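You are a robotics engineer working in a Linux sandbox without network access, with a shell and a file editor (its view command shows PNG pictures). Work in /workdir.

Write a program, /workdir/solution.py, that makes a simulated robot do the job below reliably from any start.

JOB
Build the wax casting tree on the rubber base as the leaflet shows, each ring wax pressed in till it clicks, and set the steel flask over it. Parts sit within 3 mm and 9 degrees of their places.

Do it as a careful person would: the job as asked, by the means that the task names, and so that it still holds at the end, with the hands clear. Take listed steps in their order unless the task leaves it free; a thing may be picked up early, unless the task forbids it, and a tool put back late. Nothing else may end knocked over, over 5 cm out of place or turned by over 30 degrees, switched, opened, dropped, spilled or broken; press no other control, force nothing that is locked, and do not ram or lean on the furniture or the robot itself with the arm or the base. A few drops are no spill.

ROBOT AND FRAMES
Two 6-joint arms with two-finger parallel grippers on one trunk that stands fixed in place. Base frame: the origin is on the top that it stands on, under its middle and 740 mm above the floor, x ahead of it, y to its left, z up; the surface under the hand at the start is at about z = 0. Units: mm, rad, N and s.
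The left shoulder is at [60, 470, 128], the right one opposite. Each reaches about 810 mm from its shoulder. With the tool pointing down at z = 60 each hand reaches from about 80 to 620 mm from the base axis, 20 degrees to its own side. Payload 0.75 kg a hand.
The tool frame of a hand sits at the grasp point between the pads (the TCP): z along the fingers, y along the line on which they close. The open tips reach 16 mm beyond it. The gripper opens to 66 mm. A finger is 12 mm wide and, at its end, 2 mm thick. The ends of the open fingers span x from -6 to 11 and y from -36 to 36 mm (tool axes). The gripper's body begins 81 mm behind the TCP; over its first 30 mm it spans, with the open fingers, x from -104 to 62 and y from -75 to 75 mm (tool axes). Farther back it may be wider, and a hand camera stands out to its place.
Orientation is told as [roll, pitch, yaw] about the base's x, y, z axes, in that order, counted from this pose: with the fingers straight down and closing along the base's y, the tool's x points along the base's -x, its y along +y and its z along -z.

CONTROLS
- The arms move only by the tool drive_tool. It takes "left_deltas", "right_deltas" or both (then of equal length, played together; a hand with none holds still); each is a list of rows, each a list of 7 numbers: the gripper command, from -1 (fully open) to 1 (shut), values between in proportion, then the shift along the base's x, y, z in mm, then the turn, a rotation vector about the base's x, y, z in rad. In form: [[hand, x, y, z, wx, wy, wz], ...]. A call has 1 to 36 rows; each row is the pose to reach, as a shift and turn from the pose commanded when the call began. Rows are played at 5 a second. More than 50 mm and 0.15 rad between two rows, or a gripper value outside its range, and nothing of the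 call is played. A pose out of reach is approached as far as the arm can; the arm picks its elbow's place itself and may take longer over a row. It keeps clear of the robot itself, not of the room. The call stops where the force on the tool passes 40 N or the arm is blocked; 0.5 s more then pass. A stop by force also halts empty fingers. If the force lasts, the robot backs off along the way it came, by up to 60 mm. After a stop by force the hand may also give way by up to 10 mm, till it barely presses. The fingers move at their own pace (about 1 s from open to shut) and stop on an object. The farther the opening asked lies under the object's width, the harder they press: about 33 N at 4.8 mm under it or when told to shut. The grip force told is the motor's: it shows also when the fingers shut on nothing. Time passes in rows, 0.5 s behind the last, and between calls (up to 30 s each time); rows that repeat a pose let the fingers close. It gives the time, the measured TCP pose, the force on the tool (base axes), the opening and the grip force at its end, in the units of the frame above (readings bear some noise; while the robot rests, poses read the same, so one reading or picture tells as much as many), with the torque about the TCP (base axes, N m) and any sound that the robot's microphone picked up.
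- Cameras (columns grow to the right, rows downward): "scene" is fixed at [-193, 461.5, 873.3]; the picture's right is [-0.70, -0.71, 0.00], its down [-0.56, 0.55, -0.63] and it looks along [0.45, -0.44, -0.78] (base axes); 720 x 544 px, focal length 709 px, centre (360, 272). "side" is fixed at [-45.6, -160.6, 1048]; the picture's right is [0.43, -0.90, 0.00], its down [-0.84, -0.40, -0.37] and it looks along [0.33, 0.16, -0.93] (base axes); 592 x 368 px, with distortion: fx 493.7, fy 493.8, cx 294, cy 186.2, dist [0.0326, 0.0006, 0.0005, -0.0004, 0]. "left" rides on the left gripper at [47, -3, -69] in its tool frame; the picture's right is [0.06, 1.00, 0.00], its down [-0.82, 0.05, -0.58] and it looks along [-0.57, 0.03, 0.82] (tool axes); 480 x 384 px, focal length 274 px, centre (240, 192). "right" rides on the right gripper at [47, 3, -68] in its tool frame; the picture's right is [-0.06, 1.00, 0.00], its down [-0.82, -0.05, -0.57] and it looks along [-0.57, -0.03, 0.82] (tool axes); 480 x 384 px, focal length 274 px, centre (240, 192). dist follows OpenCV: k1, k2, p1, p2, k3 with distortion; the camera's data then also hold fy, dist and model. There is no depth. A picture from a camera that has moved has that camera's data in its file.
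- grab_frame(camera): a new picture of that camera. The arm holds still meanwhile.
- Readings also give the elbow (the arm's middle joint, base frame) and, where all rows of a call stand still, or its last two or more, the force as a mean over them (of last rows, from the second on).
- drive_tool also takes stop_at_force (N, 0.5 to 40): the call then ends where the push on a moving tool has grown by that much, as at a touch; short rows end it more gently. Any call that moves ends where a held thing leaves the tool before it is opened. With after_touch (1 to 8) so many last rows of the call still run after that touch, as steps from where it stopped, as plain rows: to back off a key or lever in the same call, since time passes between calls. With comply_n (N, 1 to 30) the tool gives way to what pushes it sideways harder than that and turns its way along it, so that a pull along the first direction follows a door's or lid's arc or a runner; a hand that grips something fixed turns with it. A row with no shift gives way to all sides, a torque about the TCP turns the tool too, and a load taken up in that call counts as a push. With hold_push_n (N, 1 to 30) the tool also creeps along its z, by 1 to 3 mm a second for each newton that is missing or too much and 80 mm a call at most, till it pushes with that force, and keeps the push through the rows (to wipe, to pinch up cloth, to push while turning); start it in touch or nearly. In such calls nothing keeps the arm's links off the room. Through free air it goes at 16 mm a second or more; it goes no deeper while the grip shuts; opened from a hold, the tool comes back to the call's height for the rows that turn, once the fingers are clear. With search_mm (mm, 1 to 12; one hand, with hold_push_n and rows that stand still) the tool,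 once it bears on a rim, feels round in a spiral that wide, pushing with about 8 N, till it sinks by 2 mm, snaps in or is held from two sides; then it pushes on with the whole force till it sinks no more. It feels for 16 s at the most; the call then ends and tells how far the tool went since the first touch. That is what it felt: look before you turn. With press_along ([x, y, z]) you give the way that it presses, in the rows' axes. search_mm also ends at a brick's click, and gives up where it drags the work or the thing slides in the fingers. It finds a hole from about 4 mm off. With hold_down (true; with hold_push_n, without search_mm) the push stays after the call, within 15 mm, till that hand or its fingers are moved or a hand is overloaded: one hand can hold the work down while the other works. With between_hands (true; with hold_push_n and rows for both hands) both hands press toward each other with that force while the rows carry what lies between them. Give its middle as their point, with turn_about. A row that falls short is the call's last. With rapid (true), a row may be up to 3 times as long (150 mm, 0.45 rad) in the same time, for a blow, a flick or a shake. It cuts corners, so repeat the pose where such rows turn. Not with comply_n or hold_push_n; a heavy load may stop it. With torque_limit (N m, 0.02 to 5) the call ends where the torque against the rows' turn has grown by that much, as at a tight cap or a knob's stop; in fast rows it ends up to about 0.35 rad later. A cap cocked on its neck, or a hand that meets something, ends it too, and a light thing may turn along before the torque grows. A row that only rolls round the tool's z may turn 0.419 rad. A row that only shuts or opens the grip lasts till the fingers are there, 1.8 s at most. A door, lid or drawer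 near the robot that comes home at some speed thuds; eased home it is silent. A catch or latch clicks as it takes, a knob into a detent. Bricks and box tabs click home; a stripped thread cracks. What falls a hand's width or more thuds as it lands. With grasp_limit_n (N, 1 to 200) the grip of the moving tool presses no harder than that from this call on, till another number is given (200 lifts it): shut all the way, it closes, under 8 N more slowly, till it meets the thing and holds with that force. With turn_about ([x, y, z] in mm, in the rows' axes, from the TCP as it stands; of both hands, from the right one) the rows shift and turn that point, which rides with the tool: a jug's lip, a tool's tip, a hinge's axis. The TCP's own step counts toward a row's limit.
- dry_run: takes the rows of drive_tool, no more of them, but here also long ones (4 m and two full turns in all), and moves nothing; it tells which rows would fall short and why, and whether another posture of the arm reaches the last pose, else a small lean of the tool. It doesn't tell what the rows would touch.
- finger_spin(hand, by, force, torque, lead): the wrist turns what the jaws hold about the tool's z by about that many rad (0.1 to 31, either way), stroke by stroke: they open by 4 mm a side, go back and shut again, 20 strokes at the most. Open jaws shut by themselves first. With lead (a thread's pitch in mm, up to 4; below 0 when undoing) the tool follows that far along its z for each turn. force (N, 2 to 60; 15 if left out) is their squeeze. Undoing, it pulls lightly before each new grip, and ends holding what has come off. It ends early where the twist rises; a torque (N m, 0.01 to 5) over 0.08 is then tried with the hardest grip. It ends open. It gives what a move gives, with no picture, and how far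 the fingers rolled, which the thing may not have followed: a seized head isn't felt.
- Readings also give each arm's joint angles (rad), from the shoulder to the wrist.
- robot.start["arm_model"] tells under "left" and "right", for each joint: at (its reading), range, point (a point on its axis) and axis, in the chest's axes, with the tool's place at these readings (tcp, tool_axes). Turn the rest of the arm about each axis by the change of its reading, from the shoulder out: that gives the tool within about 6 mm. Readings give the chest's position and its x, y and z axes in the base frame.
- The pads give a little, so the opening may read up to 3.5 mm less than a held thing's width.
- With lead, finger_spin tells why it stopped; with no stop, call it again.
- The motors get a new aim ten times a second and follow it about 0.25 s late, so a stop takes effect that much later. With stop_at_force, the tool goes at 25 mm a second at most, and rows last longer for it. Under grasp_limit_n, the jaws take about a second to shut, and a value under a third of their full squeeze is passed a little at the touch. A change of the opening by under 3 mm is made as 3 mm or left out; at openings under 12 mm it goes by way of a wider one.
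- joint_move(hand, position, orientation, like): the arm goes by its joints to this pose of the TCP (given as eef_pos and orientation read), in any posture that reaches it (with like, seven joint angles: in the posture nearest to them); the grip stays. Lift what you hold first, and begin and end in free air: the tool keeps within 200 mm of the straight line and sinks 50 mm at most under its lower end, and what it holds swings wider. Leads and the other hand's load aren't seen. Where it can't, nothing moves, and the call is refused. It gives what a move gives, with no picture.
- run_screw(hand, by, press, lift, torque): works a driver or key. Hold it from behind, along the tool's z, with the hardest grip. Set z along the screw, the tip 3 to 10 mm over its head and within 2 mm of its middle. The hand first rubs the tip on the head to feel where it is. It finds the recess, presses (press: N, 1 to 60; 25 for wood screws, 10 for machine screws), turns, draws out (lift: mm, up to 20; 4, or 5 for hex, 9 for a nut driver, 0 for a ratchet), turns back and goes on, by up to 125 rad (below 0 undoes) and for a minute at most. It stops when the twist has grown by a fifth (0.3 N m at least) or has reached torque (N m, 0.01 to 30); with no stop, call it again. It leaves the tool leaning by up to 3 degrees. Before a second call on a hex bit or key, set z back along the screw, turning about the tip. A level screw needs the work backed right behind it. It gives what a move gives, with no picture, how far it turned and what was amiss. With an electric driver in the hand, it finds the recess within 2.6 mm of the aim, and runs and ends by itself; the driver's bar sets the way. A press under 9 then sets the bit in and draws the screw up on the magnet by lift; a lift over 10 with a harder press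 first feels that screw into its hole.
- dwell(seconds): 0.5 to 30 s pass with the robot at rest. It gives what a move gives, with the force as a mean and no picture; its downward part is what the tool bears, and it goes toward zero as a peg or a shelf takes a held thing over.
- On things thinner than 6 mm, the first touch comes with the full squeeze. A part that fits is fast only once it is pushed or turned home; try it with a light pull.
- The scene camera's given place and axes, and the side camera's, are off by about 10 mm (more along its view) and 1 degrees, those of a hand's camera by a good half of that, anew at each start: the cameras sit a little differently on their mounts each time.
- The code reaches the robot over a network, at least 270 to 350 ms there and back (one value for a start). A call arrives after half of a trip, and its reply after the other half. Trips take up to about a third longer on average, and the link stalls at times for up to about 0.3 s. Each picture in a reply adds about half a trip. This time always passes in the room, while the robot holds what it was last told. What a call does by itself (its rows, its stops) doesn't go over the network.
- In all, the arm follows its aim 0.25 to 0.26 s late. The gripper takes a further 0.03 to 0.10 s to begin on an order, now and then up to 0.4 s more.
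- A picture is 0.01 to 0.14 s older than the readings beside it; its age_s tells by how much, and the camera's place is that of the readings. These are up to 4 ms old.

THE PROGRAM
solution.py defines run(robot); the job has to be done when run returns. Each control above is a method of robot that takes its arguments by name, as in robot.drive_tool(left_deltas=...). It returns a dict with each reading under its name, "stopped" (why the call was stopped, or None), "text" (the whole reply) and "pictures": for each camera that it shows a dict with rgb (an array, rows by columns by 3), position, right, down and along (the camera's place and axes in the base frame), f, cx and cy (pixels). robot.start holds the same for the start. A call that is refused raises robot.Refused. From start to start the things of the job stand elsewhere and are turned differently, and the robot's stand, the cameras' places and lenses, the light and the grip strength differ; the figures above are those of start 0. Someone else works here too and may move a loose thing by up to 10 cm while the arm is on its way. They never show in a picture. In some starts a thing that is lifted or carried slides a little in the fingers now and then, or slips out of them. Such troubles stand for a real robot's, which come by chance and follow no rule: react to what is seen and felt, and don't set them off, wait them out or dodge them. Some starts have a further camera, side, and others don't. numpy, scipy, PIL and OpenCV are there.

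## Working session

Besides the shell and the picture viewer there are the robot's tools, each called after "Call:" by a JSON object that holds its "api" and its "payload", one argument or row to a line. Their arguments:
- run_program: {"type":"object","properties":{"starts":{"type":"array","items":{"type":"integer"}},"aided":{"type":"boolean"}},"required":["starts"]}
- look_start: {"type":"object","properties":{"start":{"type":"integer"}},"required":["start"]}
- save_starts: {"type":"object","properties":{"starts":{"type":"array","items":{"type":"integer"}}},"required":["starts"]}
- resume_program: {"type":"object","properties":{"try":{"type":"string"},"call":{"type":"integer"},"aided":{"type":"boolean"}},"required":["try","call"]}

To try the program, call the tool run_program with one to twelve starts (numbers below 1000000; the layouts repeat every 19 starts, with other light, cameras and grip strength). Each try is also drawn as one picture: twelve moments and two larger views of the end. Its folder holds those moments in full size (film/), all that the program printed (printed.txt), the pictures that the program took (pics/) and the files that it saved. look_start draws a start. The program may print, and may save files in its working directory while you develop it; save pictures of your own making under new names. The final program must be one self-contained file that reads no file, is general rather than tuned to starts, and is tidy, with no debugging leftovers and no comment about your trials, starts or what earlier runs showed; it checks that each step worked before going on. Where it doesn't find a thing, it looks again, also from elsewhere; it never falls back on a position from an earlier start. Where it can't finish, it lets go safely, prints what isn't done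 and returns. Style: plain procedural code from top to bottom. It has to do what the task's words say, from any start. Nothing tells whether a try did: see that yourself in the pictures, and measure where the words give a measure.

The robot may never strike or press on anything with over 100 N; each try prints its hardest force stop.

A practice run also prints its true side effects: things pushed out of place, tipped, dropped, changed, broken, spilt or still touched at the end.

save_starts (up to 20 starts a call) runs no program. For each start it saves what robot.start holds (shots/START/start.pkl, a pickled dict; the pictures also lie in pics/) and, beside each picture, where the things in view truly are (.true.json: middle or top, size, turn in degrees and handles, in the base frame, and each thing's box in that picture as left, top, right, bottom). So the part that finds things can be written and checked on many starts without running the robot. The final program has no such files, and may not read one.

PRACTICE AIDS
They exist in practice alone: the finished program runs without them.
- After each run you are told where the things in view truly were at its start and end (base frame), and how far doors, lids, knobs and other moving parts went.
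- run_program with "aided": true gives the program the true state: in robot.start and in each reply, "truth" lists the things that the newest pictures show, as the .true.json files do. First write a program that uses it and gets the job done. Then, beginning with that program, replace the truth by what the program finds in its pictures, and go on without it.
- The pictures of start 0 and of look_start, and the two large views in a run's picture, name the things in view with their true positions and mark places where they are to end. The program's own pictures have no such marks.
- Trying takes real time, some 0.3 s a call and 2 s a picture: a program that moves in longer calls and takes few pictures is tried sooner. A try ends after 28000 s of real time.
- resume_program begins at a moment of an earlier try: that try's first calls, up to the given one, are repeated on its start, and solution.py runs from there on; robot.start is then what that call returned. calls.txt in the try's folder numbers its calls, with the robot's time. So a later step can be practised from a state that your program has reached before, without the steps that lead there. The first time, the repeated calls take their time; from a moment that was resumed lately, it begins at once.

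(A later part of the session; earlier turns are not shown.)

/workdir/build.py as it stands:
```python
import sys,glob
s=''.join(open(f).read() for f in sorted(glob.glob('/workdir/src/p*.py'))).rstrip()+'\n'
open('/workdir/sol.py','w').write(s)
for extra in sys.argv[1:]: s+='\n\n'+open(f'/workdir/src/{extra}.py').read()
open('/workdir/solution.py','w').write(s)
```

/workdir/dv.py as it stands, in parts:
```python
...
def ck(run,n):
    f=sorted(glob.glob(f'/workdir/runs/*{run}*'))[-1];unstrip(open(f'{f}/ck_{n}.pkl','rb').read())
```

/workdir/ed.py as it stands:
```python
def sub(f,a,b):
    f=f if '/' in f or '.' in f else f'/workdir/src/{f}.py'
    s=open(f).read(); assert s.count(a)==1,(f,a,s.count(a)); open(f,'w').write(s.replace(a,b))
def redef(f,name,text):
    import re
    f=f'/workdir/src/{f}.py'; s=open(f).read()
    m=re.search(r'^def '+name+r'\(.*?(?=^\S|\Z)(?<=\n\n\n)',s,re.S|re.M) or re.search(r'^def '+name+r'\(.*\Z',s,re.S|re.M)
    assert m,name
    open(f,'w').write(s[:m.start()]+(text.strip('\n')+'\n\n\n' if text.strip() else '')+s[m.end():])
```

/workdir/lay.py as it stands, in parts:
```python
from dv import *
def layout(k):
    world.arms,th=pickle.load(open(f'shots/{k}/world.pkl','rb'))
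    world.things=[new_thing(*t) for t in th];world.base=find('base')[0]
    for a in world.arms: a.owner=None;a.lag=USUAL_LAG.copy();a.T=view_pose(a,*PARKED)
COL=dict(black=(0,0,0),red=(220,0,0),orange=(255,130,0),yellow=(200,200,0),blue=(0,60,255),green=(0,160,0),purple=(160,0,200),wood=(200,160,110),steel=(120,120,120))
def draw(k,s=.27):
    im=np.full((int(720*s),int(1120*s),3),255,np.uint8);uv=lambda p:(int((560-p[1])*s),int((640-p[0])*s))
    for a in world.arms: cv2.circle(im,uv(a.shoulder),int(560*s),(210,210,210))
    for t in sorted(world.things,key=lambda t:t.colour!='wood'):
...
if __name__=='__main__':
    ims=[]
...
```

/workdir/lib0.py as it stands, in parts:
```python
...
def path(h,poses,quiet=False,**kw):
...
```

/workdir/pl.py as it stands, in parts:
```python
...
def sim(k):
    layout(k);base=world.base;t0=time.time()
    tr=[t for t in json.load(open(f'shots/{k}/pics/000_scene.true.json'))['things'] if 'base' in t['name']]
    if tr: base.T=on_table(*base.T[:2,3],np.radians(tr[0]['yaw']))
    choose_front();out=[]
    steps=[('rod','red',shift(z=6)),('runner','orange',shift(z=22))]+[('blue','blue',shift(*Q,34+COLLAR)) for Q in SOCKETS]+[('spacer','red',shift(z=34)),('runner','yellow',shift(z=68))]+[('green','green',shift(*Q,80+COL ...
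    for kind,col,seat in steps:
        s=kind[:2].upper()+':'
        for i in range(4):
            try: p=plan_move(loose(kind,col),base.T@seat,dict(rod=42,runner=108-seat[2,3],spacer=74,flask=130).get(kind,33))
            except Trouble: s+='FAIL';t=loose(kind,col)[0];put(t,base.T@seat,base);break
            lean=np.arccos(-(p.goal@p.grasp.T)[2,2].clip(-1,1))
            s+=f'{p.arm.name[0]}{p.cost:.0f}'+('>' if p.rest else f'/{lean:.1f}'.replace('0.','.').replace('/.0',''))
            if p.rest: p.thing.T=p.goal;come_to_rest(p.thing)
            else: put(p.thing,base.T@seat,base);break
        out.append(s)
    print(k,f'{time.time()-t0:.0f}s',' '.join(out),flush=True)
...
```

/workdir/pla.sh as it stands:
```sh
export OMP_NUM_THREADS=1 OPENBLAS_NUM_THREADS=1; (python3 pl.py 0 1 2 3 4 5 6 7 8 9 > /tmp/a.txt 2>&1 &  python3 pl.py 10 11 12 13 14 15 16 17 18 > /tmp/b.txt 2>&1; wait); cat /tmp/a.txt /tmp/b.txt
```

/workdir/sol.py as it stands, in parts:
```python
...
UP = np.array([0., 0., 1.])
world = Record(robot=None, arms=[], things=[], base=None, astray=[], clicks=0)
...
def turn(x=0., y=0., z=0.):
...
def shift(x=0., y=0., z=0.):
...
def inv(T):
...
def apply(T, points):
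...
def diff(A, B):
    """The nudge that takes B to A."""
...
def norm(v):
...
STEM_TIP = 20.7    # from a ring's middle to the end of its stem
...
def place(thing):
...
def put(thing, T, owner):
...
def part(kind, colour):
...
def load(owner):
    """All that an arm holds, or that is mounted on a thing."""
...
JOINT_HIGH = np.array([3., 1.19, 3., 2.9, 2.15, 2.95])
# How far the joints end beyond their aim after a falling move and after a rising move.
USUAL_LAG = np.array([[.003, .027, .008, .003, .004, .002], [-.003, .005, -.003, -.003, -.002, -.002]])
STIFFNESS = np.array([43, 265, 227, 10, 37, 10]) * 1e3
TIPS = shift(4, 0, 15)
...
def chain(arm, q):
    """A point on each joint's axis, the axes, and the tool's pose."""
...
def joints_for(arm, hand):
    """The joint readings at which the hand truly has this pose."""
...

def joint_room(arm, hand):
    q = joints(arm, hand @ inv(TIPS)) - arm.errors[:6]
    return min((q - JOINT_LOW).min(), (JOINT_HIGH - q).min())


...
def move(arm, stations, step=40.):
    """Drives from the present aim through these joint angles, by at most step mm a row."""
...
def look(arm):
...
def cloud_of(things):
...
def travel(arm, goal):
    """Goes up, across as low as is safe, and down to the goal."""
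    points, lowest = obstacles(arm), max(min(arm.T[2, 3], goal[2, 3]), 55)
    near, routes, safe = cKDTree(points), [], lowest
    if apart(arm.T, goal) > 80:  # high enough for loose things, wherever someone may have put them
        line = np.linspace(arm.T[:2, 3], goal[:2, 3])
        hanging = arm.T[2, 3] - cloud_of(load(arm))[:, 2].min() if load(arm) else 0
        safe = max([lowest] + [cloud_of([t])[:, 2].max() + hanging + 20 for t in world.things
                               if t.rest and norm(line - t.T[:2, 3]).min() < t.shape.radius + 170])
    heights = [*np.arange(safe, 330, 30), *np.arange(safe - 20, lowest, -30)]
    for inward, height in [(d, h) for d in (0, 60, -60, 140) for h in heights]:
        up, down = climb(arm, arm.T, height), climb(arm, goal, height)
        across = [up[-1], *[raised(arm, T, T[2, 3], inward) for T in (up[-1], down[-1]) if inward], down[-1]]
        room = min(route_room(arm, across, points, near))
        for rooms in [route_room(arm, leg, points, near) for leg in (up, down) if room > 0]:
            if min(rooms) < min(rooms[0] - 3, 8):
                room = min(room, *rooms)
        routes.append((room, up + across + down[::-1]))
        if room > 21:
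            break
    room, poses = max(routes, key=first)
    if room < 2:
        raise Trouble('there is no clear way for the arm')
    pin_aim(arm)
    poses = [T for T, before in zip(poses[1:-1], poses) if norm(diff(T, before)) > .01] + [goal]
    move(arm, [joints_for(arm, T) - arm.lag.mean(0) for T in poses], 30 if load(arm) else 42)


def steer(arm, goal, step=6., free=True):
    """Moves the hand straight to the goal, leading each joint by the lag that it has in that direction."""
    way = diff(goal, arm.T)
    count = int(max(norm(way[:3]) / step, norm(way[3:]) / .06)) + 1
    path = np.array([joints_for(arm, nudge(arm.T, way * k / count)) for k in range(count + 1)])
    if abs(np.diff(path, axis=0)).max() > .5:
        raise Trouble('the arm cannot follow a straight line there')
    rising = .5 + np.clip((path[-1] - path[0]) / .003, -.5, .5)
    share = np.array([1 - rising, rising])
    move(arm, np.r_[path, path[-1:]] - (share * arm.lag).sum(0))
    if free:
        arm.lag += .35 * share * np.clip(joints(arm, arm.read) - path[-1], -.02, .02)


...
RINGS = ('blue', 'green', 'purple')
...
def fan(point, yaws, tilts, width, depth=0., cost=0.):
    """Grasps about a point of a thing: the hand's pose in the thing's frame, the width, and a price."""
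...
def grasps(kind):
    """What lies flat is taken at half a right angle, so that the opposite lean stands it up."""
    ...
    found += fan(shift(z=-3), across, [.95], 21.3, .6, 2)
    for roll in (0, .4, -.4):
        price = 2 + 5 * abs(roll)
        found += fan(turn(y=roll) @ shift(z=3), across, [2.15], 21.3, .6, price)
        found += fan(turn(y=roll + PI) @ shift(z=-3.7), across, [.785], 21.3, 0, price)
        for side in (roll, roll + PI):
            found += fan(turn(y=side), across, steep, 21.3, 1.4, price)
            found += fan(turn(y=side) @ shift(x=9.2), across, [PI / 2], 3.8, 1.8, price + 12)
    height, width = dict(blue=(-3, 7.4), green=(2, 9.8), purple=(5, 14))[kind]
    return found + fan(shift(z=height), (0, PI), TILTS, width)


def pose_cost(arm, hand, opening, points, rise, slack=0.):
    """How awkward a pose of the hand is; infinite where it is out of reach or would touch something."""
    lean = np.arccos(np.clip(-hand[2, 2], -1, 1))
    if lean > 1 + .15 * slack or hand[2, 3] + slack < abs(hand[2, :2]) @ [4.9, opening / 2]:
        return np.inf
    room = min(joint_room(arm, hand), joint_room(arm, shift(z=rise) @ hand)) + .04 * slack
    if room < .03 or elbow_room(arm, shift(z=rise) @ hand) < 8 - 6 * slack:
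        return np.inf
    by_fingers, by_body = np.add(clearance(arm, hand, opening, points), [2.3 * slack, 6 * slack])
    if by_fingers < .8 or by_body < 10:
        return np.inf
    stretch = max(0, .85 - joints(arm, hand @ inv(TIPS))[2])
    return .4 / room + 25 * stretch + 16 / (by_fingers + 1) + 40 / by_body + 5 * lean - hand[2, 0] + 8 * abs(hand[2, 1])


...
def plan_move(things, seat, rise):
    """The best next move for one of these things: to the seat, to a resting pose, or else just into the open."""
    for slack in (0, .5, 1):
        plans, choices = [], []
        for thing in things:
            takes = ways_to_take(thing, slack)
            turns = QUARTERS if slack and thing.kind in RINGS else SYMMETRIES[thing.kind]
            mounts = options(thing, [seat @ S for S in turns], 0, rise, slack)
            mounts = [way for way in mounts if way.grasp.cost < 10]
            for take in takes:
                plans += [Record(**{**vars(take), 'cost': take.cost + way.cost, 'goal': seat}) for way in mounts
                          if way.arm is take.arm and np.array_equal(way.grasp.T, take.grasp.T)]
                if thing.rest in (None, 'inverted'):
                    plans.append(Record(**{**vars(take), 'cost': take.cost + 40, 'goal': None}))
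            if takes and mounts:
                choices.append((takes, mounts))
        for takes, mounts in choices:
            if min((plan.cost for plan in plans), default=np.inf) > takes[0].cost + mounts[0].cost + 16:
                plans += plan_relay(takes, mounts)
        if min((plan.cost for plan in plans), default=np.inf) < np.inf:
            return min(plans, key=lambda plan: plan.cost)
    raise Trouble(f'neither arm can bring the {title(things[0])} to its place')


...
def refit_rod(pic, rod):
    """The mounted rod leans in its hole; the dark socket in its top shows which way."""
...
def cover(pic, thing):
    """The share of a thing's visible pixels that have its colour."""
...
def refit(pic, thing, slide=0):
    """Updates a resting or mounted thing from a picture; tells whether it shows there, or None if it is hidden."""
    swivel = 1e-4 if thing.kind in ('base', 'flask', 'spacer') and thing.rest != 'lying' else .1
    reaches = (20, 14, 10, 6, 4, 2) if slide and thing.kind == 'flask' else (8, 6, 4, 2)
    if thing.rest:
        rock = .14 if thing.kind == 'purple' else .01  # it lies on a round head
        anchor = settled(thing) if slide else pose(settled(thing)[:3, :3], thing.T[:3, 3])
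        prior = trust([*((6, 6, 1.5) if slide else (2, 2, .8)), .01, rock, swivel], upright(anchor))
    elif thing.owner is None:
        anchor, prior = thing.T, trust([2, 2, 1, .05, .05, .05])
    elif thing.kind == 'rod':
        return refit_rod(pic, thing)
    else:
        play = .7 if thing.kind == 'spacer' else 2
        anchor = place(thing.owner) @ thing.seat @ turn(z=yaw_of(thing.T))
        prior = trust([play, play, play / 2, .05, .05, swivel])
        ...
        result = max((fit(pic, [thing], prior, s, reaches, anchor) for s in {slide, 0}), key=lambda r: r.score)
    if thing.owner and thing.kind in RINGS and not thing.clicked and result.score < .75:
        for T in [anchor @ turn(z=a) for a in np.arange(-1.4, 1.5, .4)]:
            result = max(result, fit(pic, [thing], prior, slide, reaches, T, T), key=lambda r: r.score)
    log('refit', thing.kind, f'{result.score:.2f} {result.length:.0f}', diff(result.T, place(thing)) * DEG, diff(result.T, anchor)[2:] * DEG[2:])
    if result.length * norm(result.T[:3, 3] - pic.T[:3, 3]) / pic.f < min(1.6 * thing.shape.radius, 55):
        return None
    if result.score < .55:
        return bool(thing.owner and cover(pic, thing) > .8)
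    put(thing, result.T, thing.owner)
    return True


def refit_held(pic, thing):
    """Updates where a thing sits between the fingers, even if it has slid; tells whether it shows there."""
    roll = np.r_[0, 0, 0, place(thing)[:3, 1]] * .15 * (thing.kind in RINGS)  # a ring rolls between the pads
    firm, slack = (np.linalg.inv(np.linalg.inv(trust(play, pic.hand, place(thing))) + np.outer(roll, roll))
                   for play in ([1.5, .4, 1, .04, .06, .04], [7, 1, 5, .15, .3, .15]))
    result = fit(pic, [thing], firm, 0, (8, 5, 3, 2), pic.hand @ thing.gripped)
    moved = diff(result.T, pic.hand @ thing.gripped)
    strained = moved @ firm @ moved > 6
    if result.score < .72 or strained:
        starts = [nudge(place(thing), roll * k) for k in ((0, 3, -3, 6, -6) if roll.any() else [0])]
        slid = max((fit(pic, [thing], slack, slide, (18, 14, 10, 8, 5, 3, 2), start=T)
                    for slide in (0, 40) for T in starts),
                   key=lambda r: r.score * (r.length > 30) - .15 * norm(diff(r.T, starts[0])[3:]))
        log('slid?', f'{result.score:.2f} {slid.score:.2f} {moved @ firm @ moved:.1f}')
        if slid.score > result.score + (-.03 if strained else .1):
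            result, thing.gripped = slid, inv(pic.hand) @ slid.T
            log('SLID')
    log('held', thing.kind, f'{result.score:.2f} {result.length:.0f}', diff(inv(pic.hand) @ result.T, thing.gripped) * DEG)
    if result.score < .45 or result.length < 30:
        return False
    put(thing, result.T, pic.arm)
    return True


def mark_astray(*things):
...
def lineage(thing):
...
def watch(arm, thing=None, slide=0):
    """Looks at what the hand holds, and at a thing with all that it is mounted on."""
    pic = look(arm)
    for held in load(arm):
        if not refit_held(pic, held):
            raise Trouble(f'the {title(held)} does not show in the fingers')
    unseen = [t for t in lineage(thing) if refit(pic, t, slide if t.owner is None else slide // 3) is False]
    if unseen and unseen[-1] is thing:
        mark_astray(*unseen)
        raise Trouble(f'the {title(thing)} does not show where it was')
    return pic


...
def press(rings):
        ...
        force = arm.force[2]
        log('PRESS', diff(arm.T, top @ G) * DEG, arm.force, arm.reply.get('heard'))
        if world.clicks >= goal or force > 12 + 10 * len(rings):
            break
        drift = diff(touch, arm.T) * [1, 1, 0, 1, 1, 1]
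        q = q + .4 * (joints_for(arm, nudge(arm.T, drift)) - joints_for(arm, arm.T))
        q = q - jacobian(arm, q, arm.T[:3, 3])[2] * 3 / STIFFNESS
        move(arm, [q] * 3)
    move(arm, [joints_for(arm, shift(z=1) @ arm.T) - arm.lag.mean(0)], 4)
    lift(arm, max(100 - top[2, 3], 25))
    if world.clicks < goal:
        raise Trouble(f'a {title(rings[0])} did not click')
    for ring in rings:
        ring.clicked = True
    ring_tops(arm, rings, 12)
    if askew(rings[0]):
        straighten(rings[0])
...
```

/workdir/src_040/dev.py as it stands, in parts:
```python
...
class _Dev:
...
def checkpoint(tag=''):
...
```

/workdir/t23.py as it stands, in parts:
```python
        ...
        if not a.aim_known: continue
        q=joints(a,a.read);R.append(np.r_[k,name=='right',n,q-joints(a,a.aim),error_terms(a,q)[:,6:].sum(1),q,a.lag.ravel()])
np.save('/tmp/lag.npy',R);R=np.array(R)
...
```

```bash
cd /workdir && cat > e.py <<'E'
from ed import *
sub('p3','''# How far the joints end beyond their aim after a falling move and after a rising move.
USUAL_LAG = np.array([[.003, .027, .008, .003, .004, .002], [-.003, .005, -.003, -.003, -.002, -.002]])
''','''# How far the joints end beyond their aim after a falling and after a rising move: unloaded, and more per N m.
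USUAL_LAG = np.array([[2, 5, 0, 2, 4, 2], [-2, -2, -3, -2, -2, -2]]) / 1e3
LOAD_LAG = np.array([[0, 3.6, 4, 12, 9, 0], [0, 1.1, 1, 12, 9, 0]]) / 1e3
''')
redef('p3','error_terms','''
def weight_torques(arm, q):
    origins, axes, tool = chain(arm, q)
    torque = np.zeros(6)
    for n, mass, centre in ((2, .8, .3 * origins[1] + .7 * origins[2]), (3, .75, .4 * origins[2] + .6 * origins[3]),
                            (6, .85, apply(tool, [-12, 0, -115]))):
        torque[:n] += np.cross(axes[:n], centre - origins[:n])[:, 2] * -.00981 * mass
    return torque


def lags(arm, q):
    return arm.lag + LOAD_LAG * weight_torques(arm, q)


def error_terms(arm, q):
    """How the joint offsets and the sag under the arm's own weight add to the joint angles."""
    return np.c_[np.eye(6), np.diag(weight_torques(arm, q))[:, 1:5]]
''')
sub('p3','''def joint_room(''','''def aim_for(arm, hand):
    """The joint angles to ask for, so that the hand comes near this pose from any side."""
    q = joints_for(arm, hand)
    return q - lags(arm, q).mean(0)


def joint_room(''')
sub('p5','[joints_for(arm, T) - arm.lag.mean(0) for T in poses]','[aim_for(arm, T) for T in poses]')
sub('p5','(share * arm.lag).sum(0)','(share * lags(arm, path[-1])).sum(0)')
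sub('p8','[joints_for(arm, shift(z=1) @ arm.T) - arm.lag.mean(0)]','[aim_for(arm, shift(z=1) @ arm.T)]')
sub('p6','''    height, width = dict(blue=(-3, 7.4), green=(2, 9.8), purple=(5, 14))[kind]
''','''    if kind == 'blue':
        found += fan(shift(), across, (-.65, -.8), 21.3, 4.5, 1) + fan(shift(z=-3), across, [-.95], 21.3, .6, 2)
    height, width = dict(blue=(3.5, 7.2), green=(2, 9.8), purple=(5, 14))[kind]
''')
sub('p6','''def pose_cost(''','''def stem_hidden(thing, camera):
    """By how much the band of a plain ring hides its stem, the only sign of its roll, from a camera in its frame."""
    if thing.kind != 'blue':
        return 0.
    band, sight = thing.shape.centres[thing.shape.centres[:, 2] > -10], camera[:3, 3] + STEM_TIP * UP
    return max(0., 1 - norm(np.cross(band + STEM_TIP * UP, sight / norm(sight))).min() / 3)


def pose_cost(''')
sub('p6','''            mounts = [way for way in mounts if way.grasp.cost < 10]
''','''            for way in mounts:
                way.cost += 30 * stem_hidden(thing, way.grasp.T @ way.arm.camera)
            mounts = sorted((way for way in mounts if way.grasp.cost < 10), key=lambda way: way.cost)
''')
sub('p7','''    roll = np.r_[0, 0, 0, place(thing)[:3, 1]] * .15 * (thing.kind in RINGS)  # a ring rolls between the pads
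''','''    roll = np.r_[0, 0, 0, place(thing)[:3, 1]] * .15 * (thing.kind in RINGS)  # a ring rolls between the pads
    roll *= stem_hidden(thing, inv(place(thing)) @ pic.T) < .7
''')
sub('p7','''        rock = .14 if thing.kind == 'purple' else .01  # it lies on a round head
''','''        rock = dict(purple=(.01, .14), rod=(.03, .03)).get(thing.kind, (.01, .01))
''')
sub('p7',".01, rock, swivel]","*rock, swivel]")
sub('p7',"return bool(thing.owner and cover(pic, thing) > .8)","return bool(cover(pic, thing) > .8)")
sub('pl.py',"            s+=f'{p.arm.name[0]}","            if kind=='blue' and not p.rest: s+=f'[{p.grasp.width:.0f} h{stem_hidden(p.thing,p.grasp.T@p.arm.camera):.1f}]'\n            s+=f'{p.arm.name[0]}")
sub('pl.py',"    for kind,col,seat in steps:","    for kind,col,seat in steps[:int(__import__('os').environ.get('N',99))]:")
E
python3 e.py && python3 build.py && cat > t25.py <<'E'
from dv import *
ck('040_start28',105);t=part('blue','blue');a=world.arms[0]
for g in grasps('blue'):
    if g.T[2,2]<-.5 and (g.T[0,1]>.5 or g.T[1,1]>.5): print(g.width,round(np.arcsin(g.T[2,0]),2),round(stem_hidden(t,g.T@a.camera),2),end=' | ')
E
./py t25.py; N=6 bash pla.sh
```

```text
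21.3 -0.0 0.62 | 21.3 0.25 0.84 | 21.3 -0.25 0.0 | 21.3 0.5 0.7 | 21.3 -0.5 0.0 | 21.3 0.65 0.92 | 21.3 0.78 0.91 | 21.3 0.95 0.54 | 21.3 -0.65 0.0 | 21.3 -0.8 0.0 | 21.3 -0.95 0.0 | 7.2 -0.0 0.89 | 7.2 0.25 0.88 | 7.2 -0.25 0.74 | 7.2 0.5 0.79 | 7.2 -0.5 0.0 | 0 5s RO:l5 RU:l8 BL:[21 h0.0]l9/.3 BL:[7 h0.0]l11/.5 BL:[7 h0.0]l12/.5 BL:[21 h0.0]l9/.3
1 5s RO:l5 RU:l8 BL:[21 h0.0]l9/.3 BL:[7 h0.0]l14/.5 BL:[7 h0.0]l11/.5 BL:[21 h0.0]l9/.3
2 4s RO:l5 RU:l8 BL:[21 h0.0]l10/.3 BL:[7 h0.0]l17/.5 BL:[7 h0.0]l15/.5 BL:[21 h0.0]l9/.3
3 5s RO:l5 RU:l11/.3 BL:[21 h0.0]l10/.3 BL:[7 h0.5]l27/.3 BL:[7 h0.0]l15/.5 BL:[21 h0.0]l10/.3
4 6s RO:l5 RU:l8 BL:[21 h0.0]l10/.3 BL:[7 h0.0]l15/.5 BL:[7 h0.0]l12/.5 BL:[21 h0.0]l9/.3
5 5s RO:l5 RU:l8 BL:[21 h0.0]l9/.3 BL:[7 h0.0]l11/.5 BL:[7 h0.0]l14/.5 BL:[21 h0.0]l10/.3
6 5s RO:l5 RU:l8 BL:[21 h0.0]l10/.3 BL:[7 h0.0]l15/.5 BL:[7 h0.0]l11/.5 BL:[21 h0.0]l9/.3
7 5s RO:l5 RU:l8 BL:[21 h0.0]l9/.3 BL:[7 h0.0]l15/.5 BL:[7 h0.0]l11/.5 BL:[21 h0.0]l9/.3
8 5s RO:l5 RU:l9 BL:[21 h0.0]l10/.3 BL:[7 h0.0]l15/.5 BL:[7 h0.5]l24/.3 BL:[21 h0.0]l10/.3
9 6s RO:l5 RU:l8 BL:[21 h0.0]l9/.3 BL:[7 h0.0]l11/.5 BL:[7 h0.0]l15/.5 BL:[21 h0.0]l9/.3
10 5s RO:l5 RU:l8 BL:[21 h0.0]l9/.3 BL:[7 h0.0]l12/.5 BL:[7 h0.0]l11/.5 BL:[21 h0.0]l9/.3
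11 4s RO:l5 RU:l8 BL:[21 h0.0]l10/.3 BL:[7 h0.0]l14/.5 BL:[7 h0.0]l11/.5 BL:[21 h0.0]l10/.3
12 5s RO:l6 RU:l10/.3 BL:[21 h0.1]l12/.3 BL:[7 h0.1]l17/.5 BL:[7 h0.1]l13/.5 BL:[21 h0.1]l12/.3
13 5s RO:l5 RU:r8 BL:[21 h0.0]l9/.3 BL:[7 h0.0]l11/.5 BL:[7 h0.0]l11/.5 BL:[21 h0.0]l10/.3
14 22s RO:r12/.5 RU:l11>r8 BL:[21 h0.0]r19/.8 BL:[21 h0.0]l32/1.0 BL:[21 h0.0]l24/.8 BL:[21 h0.0]l20/.8
15 5s RO:l8/.3 RU:l10/.3 BL:[7 h0.0]l13/.5 BL:[7 h0.0]l15/.5 BL:[7 h0.0]l12/.5 BL:[21 h0.0]l15/.5
16 30s RO:r13/.8 RU:l14>r8 BL:[21 h0.0]r19/.7 BL:l35>[21 h0.0]r19/1.0 BL:l35>[21 h0.0]r19/1.0 BL:l34>[21 h0.0]r18/1.0
17 11s RO:r10/.5 RU:l15/.3 BL:[21 h0.0]l14/.5 BL:[21 h0.0]r24/.8 BL:l34>[21 h0.0]r18/1.0 BL:[21 h0.0]l23/.7
18 9s RO:r12/.5 RU:r8 BL:[21 h0.0]r17/.7 BL:[21 h0.0]r27/.8 BL:l35>[21 h0.0]r19/1.0 BL:[7 h0.0]l15/.5
```

```bash
cd /workdir && cat > e.py <<'E'
from ed import *
redef('p6','stem_hidden','''
def stem_hidden(thing, T, camera):
    """The share of a plain ring's stem, the only sign of its roll, that its band or the rod hides from a camera."""
    if thing.kind != 'blue':
        return 0.
    tip, band = apply(T, -STEM_TIP * UP), apply(T, thing.shape.centres[thing.shape.centres[:, 2] > -10])
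    blinds, sight = np.r_[band, cloud_of([part('rod', 'red')])] - tip, camera[:3, 3] - tip
    return max(0., 1 - norm(np.cross(blinds, sight / norm(sight))).min() / 3)
''')
sub('p6',"30 * stem_hidden(thing, way.grasp.T @ way.arm.camera)","60 * stem_hidden(thing, way.goal, way.goal @ way.grasp.T @ way.arm.camera)")
sub('p7',"stem_hidden(thing, inv(place(thing)) @ pic.T) < .7","stem_hidden(thing, pic.hand @ thing.gripped, pic.T) < .7")
sub('pl.py',"stem_hidden(p.thing,p.grasp.T@p.arm.camera)","stem_hidden(p.thing,p.goal,p.goal@p.grasp.T@p.arm.camera)")
E
python3 e.py && python3 build.py && (N=6 ./py pl.py 3 8 12 2 15); cat src/full.py src/e1.py build.py
```

```text
3 8s RO:l5 RU:l11/.3 BL:[21 h0.0]l10/.3 BL:[7 h0.5]l49/.3 BL:l37>[21 h0.0]r20/1.0 BL:[21 h0.0]l44/.3
8 25s RO:l5 RU:l9 BL:[21 h0.4]r40/.5 BL:l35>[21 h0.0]l19/1.0 BL:l35>[21 h0.0]l19/1.0 BL:[21 h0.0]l10/.3
12 6s RO:l6 RU:l10/.3 BL:[7 h0.1]l18/.5 BL:[21 h0.0]l24/.8 BL:[7 h0.1]l16/.5 BL:[21 h0.6]l12/.5
2 4s RO:l5 RU:l8 BL:[7 h0.0]l20/.5 BL:[21 h0.0]l25/.8 BL:[7 h0.7]l15/.5 BL:[21 h0.4]l9/.3
15 17s RO:l8/.3 RU:l10/.3 BL:[7 h0.0]l13/.5 BL:[21 h0.0]r34/.8 BL:[21 h0.0]l24/.8 BL:[7 h0.0]l13/.5
_run=run
def run(robot):
    _run(_Dev(robot))
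import re
def run(robot):
    world.robot=robot
    world.arms=[new_arm(n,robot.start) for n in('left','right')]
    for a in world.arms:
        pin_aim(a);move(a,[joints_for(a,view_pose(a,*PARKED))])
    arm=world.arms[0];out=[];rng=np.random.default_rng(0)
    def probe(A,B):
        # walks from A to B in 20 rows; notes the first row that falls short
        qa,qb=joints(arm,arm.aim),joints_for(arm,shift(z=120)@A)
        aims=[chain(arm,qa+(qb-qa)*k/8)[2] for k in range(1,9)]+[nudge(A,diff(B,A)*k/25)@inv(TIPS) for k in range(26)]
        try: r=robot.dry_run(left_deltas=[[-1,*diff(T,arm.aim).tolist()] for T in aims])
        except robot.Refused as e: return
        out.append((aims,r['text']))
    for k in range(260):
        b=rng.uniform(-2.2,.5);z=rng.choice([2,2,25,95]);yaw=rng.uniform(-2.6,2.6);tilt=rng.choice([0,0,.25,-.25,.5,-.5,.8,-.8])
        R=turn(z=b+yaw)@turn(y=tilt)@DOWN
        c=arm.shoulder*[1,1,0];d=np.array([np.cos(b),np.sin(b),0])
        A,B=shift(*c+d*300+z*UP)@R,shift(*c+d*100+z*UP)@R
        if k>=180:
            b=rng.uniform(0,2.);d=np.array([np.cos(b),np.sin(b),0]);R=turn(z=-1.4+yaw)@turn(y=tilt)@DOWN
            A,B=shift(*d*240+z*UP)@R,shift(*d*40+z*UP)@R
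        if joint_room(arm,A)>.1: probe(A,B)
    import pickle;pickle.dump(out,open('probe.pkl','wb'));print(len(out),out[0][1][:700])
import sys,glob
s=''.join(open(f).read() for f in sorted(glob.glob('/workdir/src/p*.py'))).rstrip()+'\n'
open('/workdir/sol.py','w').write(s)
for extra in sys.argv[1:]: s+='\n\n'+open(f'/workdir/src/{extra}.py').read()
open('/workdir/solution.py','w').write(s)
```

```bash
cd /workdir && cat > e.py <<'E'
from ed import *
redef('p6','stem_hidden','''
def stem_hidden(thing, T, camera):
    """The shares of a plain ring's stem, the only sign of its roll, that its band and the rod hide from a camera."""
    if thing.kind != 'blue':
        return np.zeros(2)
    tip, band = apply(T, -STEM_TIP * UP), apply(T, thing.shape.centres[thing.shape.centres[:, 2] > -10])
    sight = (camera[:3, 3] - tip) / norm(camera[:3, 3] - tip)
    gaps = [norm(np.cross(points - tip, sight)).min() for points in (band, cloud_of([part('rod', 'red')]))]
    return np.clip([1, 2] - np.array(gaps) / 3, 0, 1)
''')
sub('p6',"60 * stem_hidden(thing, way.goal, way.goal @ way.grasp.T @ way.arm.camera)","stem_hidden(thing, way.goal, way.goal @ way.grasp.T @ way.arm.camera) @ [50, 10]")
sub('p7',"stem_hidden(thing, pic.hand @ thing.gripped, pic.T) < .7","stem_hidden(thing, place(thing), pic.T).max() < .7")
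sub('pl.py',"h{stem_hidden(p.thing,p.goal,p.goal@p.grasp.T@p.arm.camera):.1f}","{np.arcsin(p.grasp.T[2,0]):.2f}")
sub('p7','''    if result.score < .45 or result.length < 30:
        return False
    put(thing, result.T, pic.arm)
''','''    if result.score < .45 or result.length < 30:
        return cover(pic, thing) > .5
    put(thing, result.T, pic.arm)
    if roll.any():
        thing.gripped = thing.gripped @ turn(y=diff(inv(thing.gripped) @ thing.T, shift())[4])
''')
sub('p7','''    pic = look(arm)
    for held in load(arm):
''','''    pic, rod = look(arm), part('rod', 'red')
    if rod.owner is world.base and any(t.kind == 'runner' for t in lineage(thing)):
        refit_rod(pic, rod)
    for held in load(arm):
''')
E
python3 e.py && python3 build.py && N=6 bash pla.sh
```

```text
0 5s RO:l5 RU:l8 BL:[7 -0.50]l12/.5 BL:[7 -0.50]l21/.5 BL:[7 -0.50]l22/.5 BL:[21 -0.25]l9/.3
1 5s RO:l5 RU:l8 BL:[21 -0.25]l9/.3 BL:[21 -0.80]l24/.8 BL:[7 -0.50]l21/.5 BL:[21 -0.25]l9/.3
2 4s RO:l5 RU:l8 BL:[21 -0.25]l20/.3 BL:[21 -0.80]l25/.8 BL:[7 -0.50]l22/.5 BL:[21 -0.25]l9/.3
3 5s RO:l5 RU:l11/.3 BL:[21 -0.25]l10/.3 BL:[7 -0.25]l47/.3 BL:[7 -0.50]l25/.5 BL:[21 -0.25]l20/.3
4 6s RO:l5 RU:l8 BL:[21 -0.25]l11/.3 BL:[21 -0.80]l24/.8 BL:[7 -0.50]l22/.5 BL:[21 -0.25]l11/.3
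5 5s RO:l5 RU:l8 BL:[21 -0.25]l9/.3 BL:[7 -0.50]l21/.5 BL:[7 -0.50]l24/.5 BL:[7 -0.50]l13/.5
6 5s RO:l5 RU:l8 BL:[7 -0.50]l13/.5 BL:[21 -0.80]l24/.8 BL:[7 -0.50]l21/.5 BL:[21 -0.25]l9/.3
7 5s RO:l5 RU:l8 BL:[21 -0.25]l9/.3 BL:[21 -0.80]l24/.8 BL:[7 -0.50]l21/.5 BL:[21 -0.25]l9/.3
8 8s RO:l5 RU:l9 BL:[21 -0.25]l20/.3 BL:[7 -0.50]l25/.5 BL:[7 -0.25]l34/.3 BL:[21 -0.25]l10/.3
9 6s RO:l5 RU:l8 BL:[21 -0.25]l9/.3 BL:[7 -0.50]l21/.5 BL:[7 -0.50]l25/.5 BL:[21 -0.25]l9/.3
10 5s RO:l5 RU:l8 BL:[21 -0.25]l9/.3 BL:[7 -0.50]l22/.5 BL:[7 -0.50]l21/.5 BL:[21 -0.25]l9/.3
11 5s RO:l5 RU:l8 BL:[7 -0.50]l12/.5 BL:[7 -0.50]l24/.5 BL:[7 -0.50]l20/.5 BL:[21 -0.25]l10/.3
12 5s RO:l6 RU:l10/.3 BL:[7 -0.50]l17/.5 BL:[21 -0.80]l24/.8 BL:[7 -0.50]l19/.5 BL:[21 -0.25]l13/.3
13 5s RO:l5 RU:r8 BL:[21 -0.25]l9/.3 BL:[7 -0.50]l20/.5 BL:[7 -0.50]l21/.5 BL:[7 -0.50]l13/.5
14 39s RO:r12/.5 RU:l11>r8 BL:[21 -0.80]r29/.8 BL:[21 -0.95]l32/1.0 BL:[21 -0.80]l24/.8 BL:[21 -0.80]l30/.8
15 5s RO:l8/.3 RU:l10/.3 BL:[7 -0.50]l13/.5 BL:[7 -0.50]l25/.5 BL:[7 -0.50]l22/.5 BL:[7 -0.50]l25/.5
16 39s RO:r13/.8 RU:l14>r8 BL:[21 -0.65]r29/.7 BL:l35>[21 -0.95]r19/1.0 BL:l35>[21 -0.95]r19/1.0 BL:l44>[21 -0.95]r28/1.0
17 30s RO:r10/.5 RU:l15/.3 BL:[21 -0.50]l24/.5 BL:[21 -0.80]r24/.8 BL:l34>[21 -0.95]r18/1.0 BL:[21 -0.65]l33/.7
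18 17s RO:r12/.5 RU:r8 BL:[21 -0.65]r27/.7 BL:[21 -0.80]r27/.8 BL:l35>[21 -0.95]r19/1.0 BL:[7 -0.50]l15/.5
```

```bash
cd /workdir && cat > e.py <<'E'
from ed import *
redef('p6','stem_hidden','''
def stem_hidden(thing, T, camera):
    """The shares of a plain ring's stem, the only sign of its roll, that its band and the rod hide from a camera."""
    if thing.kind != 'blue':
        return np.zeros(2)
    sight = cKDTree(np.linspace(apply(T, -STEM_TIP * UP), camera[:3, 3], 120))
    band, rod = apply(T, thing.shape.centres[thing.shape.centres[:, 2] > -10]), cloud_of([part('rod', 'red')])
    return np.clip([1 - sight.query(band)[0].min() / 3, 2 - sight.query(rod)[0].min() / 3], 0, 1)
''')
E
python3 e.py && python3 build.py && (N=6 ./py pl.py 0 2 3 8 12) && cat > src/blue.py <<'E'
_run=run;_mount=mount
class _Stop(Exception): pass
def mount(kind,*a):
    if kind=='spacer': raise _Stop
    return _mount(kind,*a)
def run(robot):
    try: _run(_Dev(robot))
    except _Stop: checkpoint('blue done')
E
python3 build.py dev blue
```

```text
0 5s RO:l5 RU:l8 BL:[7 -0.50]l12/.5 BL:[7 -0.50]l11/.5 BL:[7 -0.50]l12/.5 BL:[21 -0.25]l9/.3
2 4s RO:l5 RU:l8 BL:[21 -0.65]l17/.7 BL:[21 -0.80]l25/.8 BL:[7 -0.50]l15/.5 BL:[21 -0.25]l9/.3
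3 7s RO:l5 RU:l11/.3 BL:[21 -0.25]l10/.3 BL:[7 -0.25]l46/.3 BL:[7 -0.50]l25/.5 BL:[21 -0.25]l20/.3
8 8s RO:l5 RU:l9 BL:[21 -0.50]r16/.5 BL:[7 -0.50]l25/.5 BL:[7 -0.25]l33/.3 BL:[21 -0.25]l10/.3
12 5s RO:l6 RU:l10/.3 BL:[7 -0.50]l17/.5 BL:[21 -0.80]l24/.8 BL:[7 -0.50]l15/.5 BL:[21 -0.50]l12/.5
```

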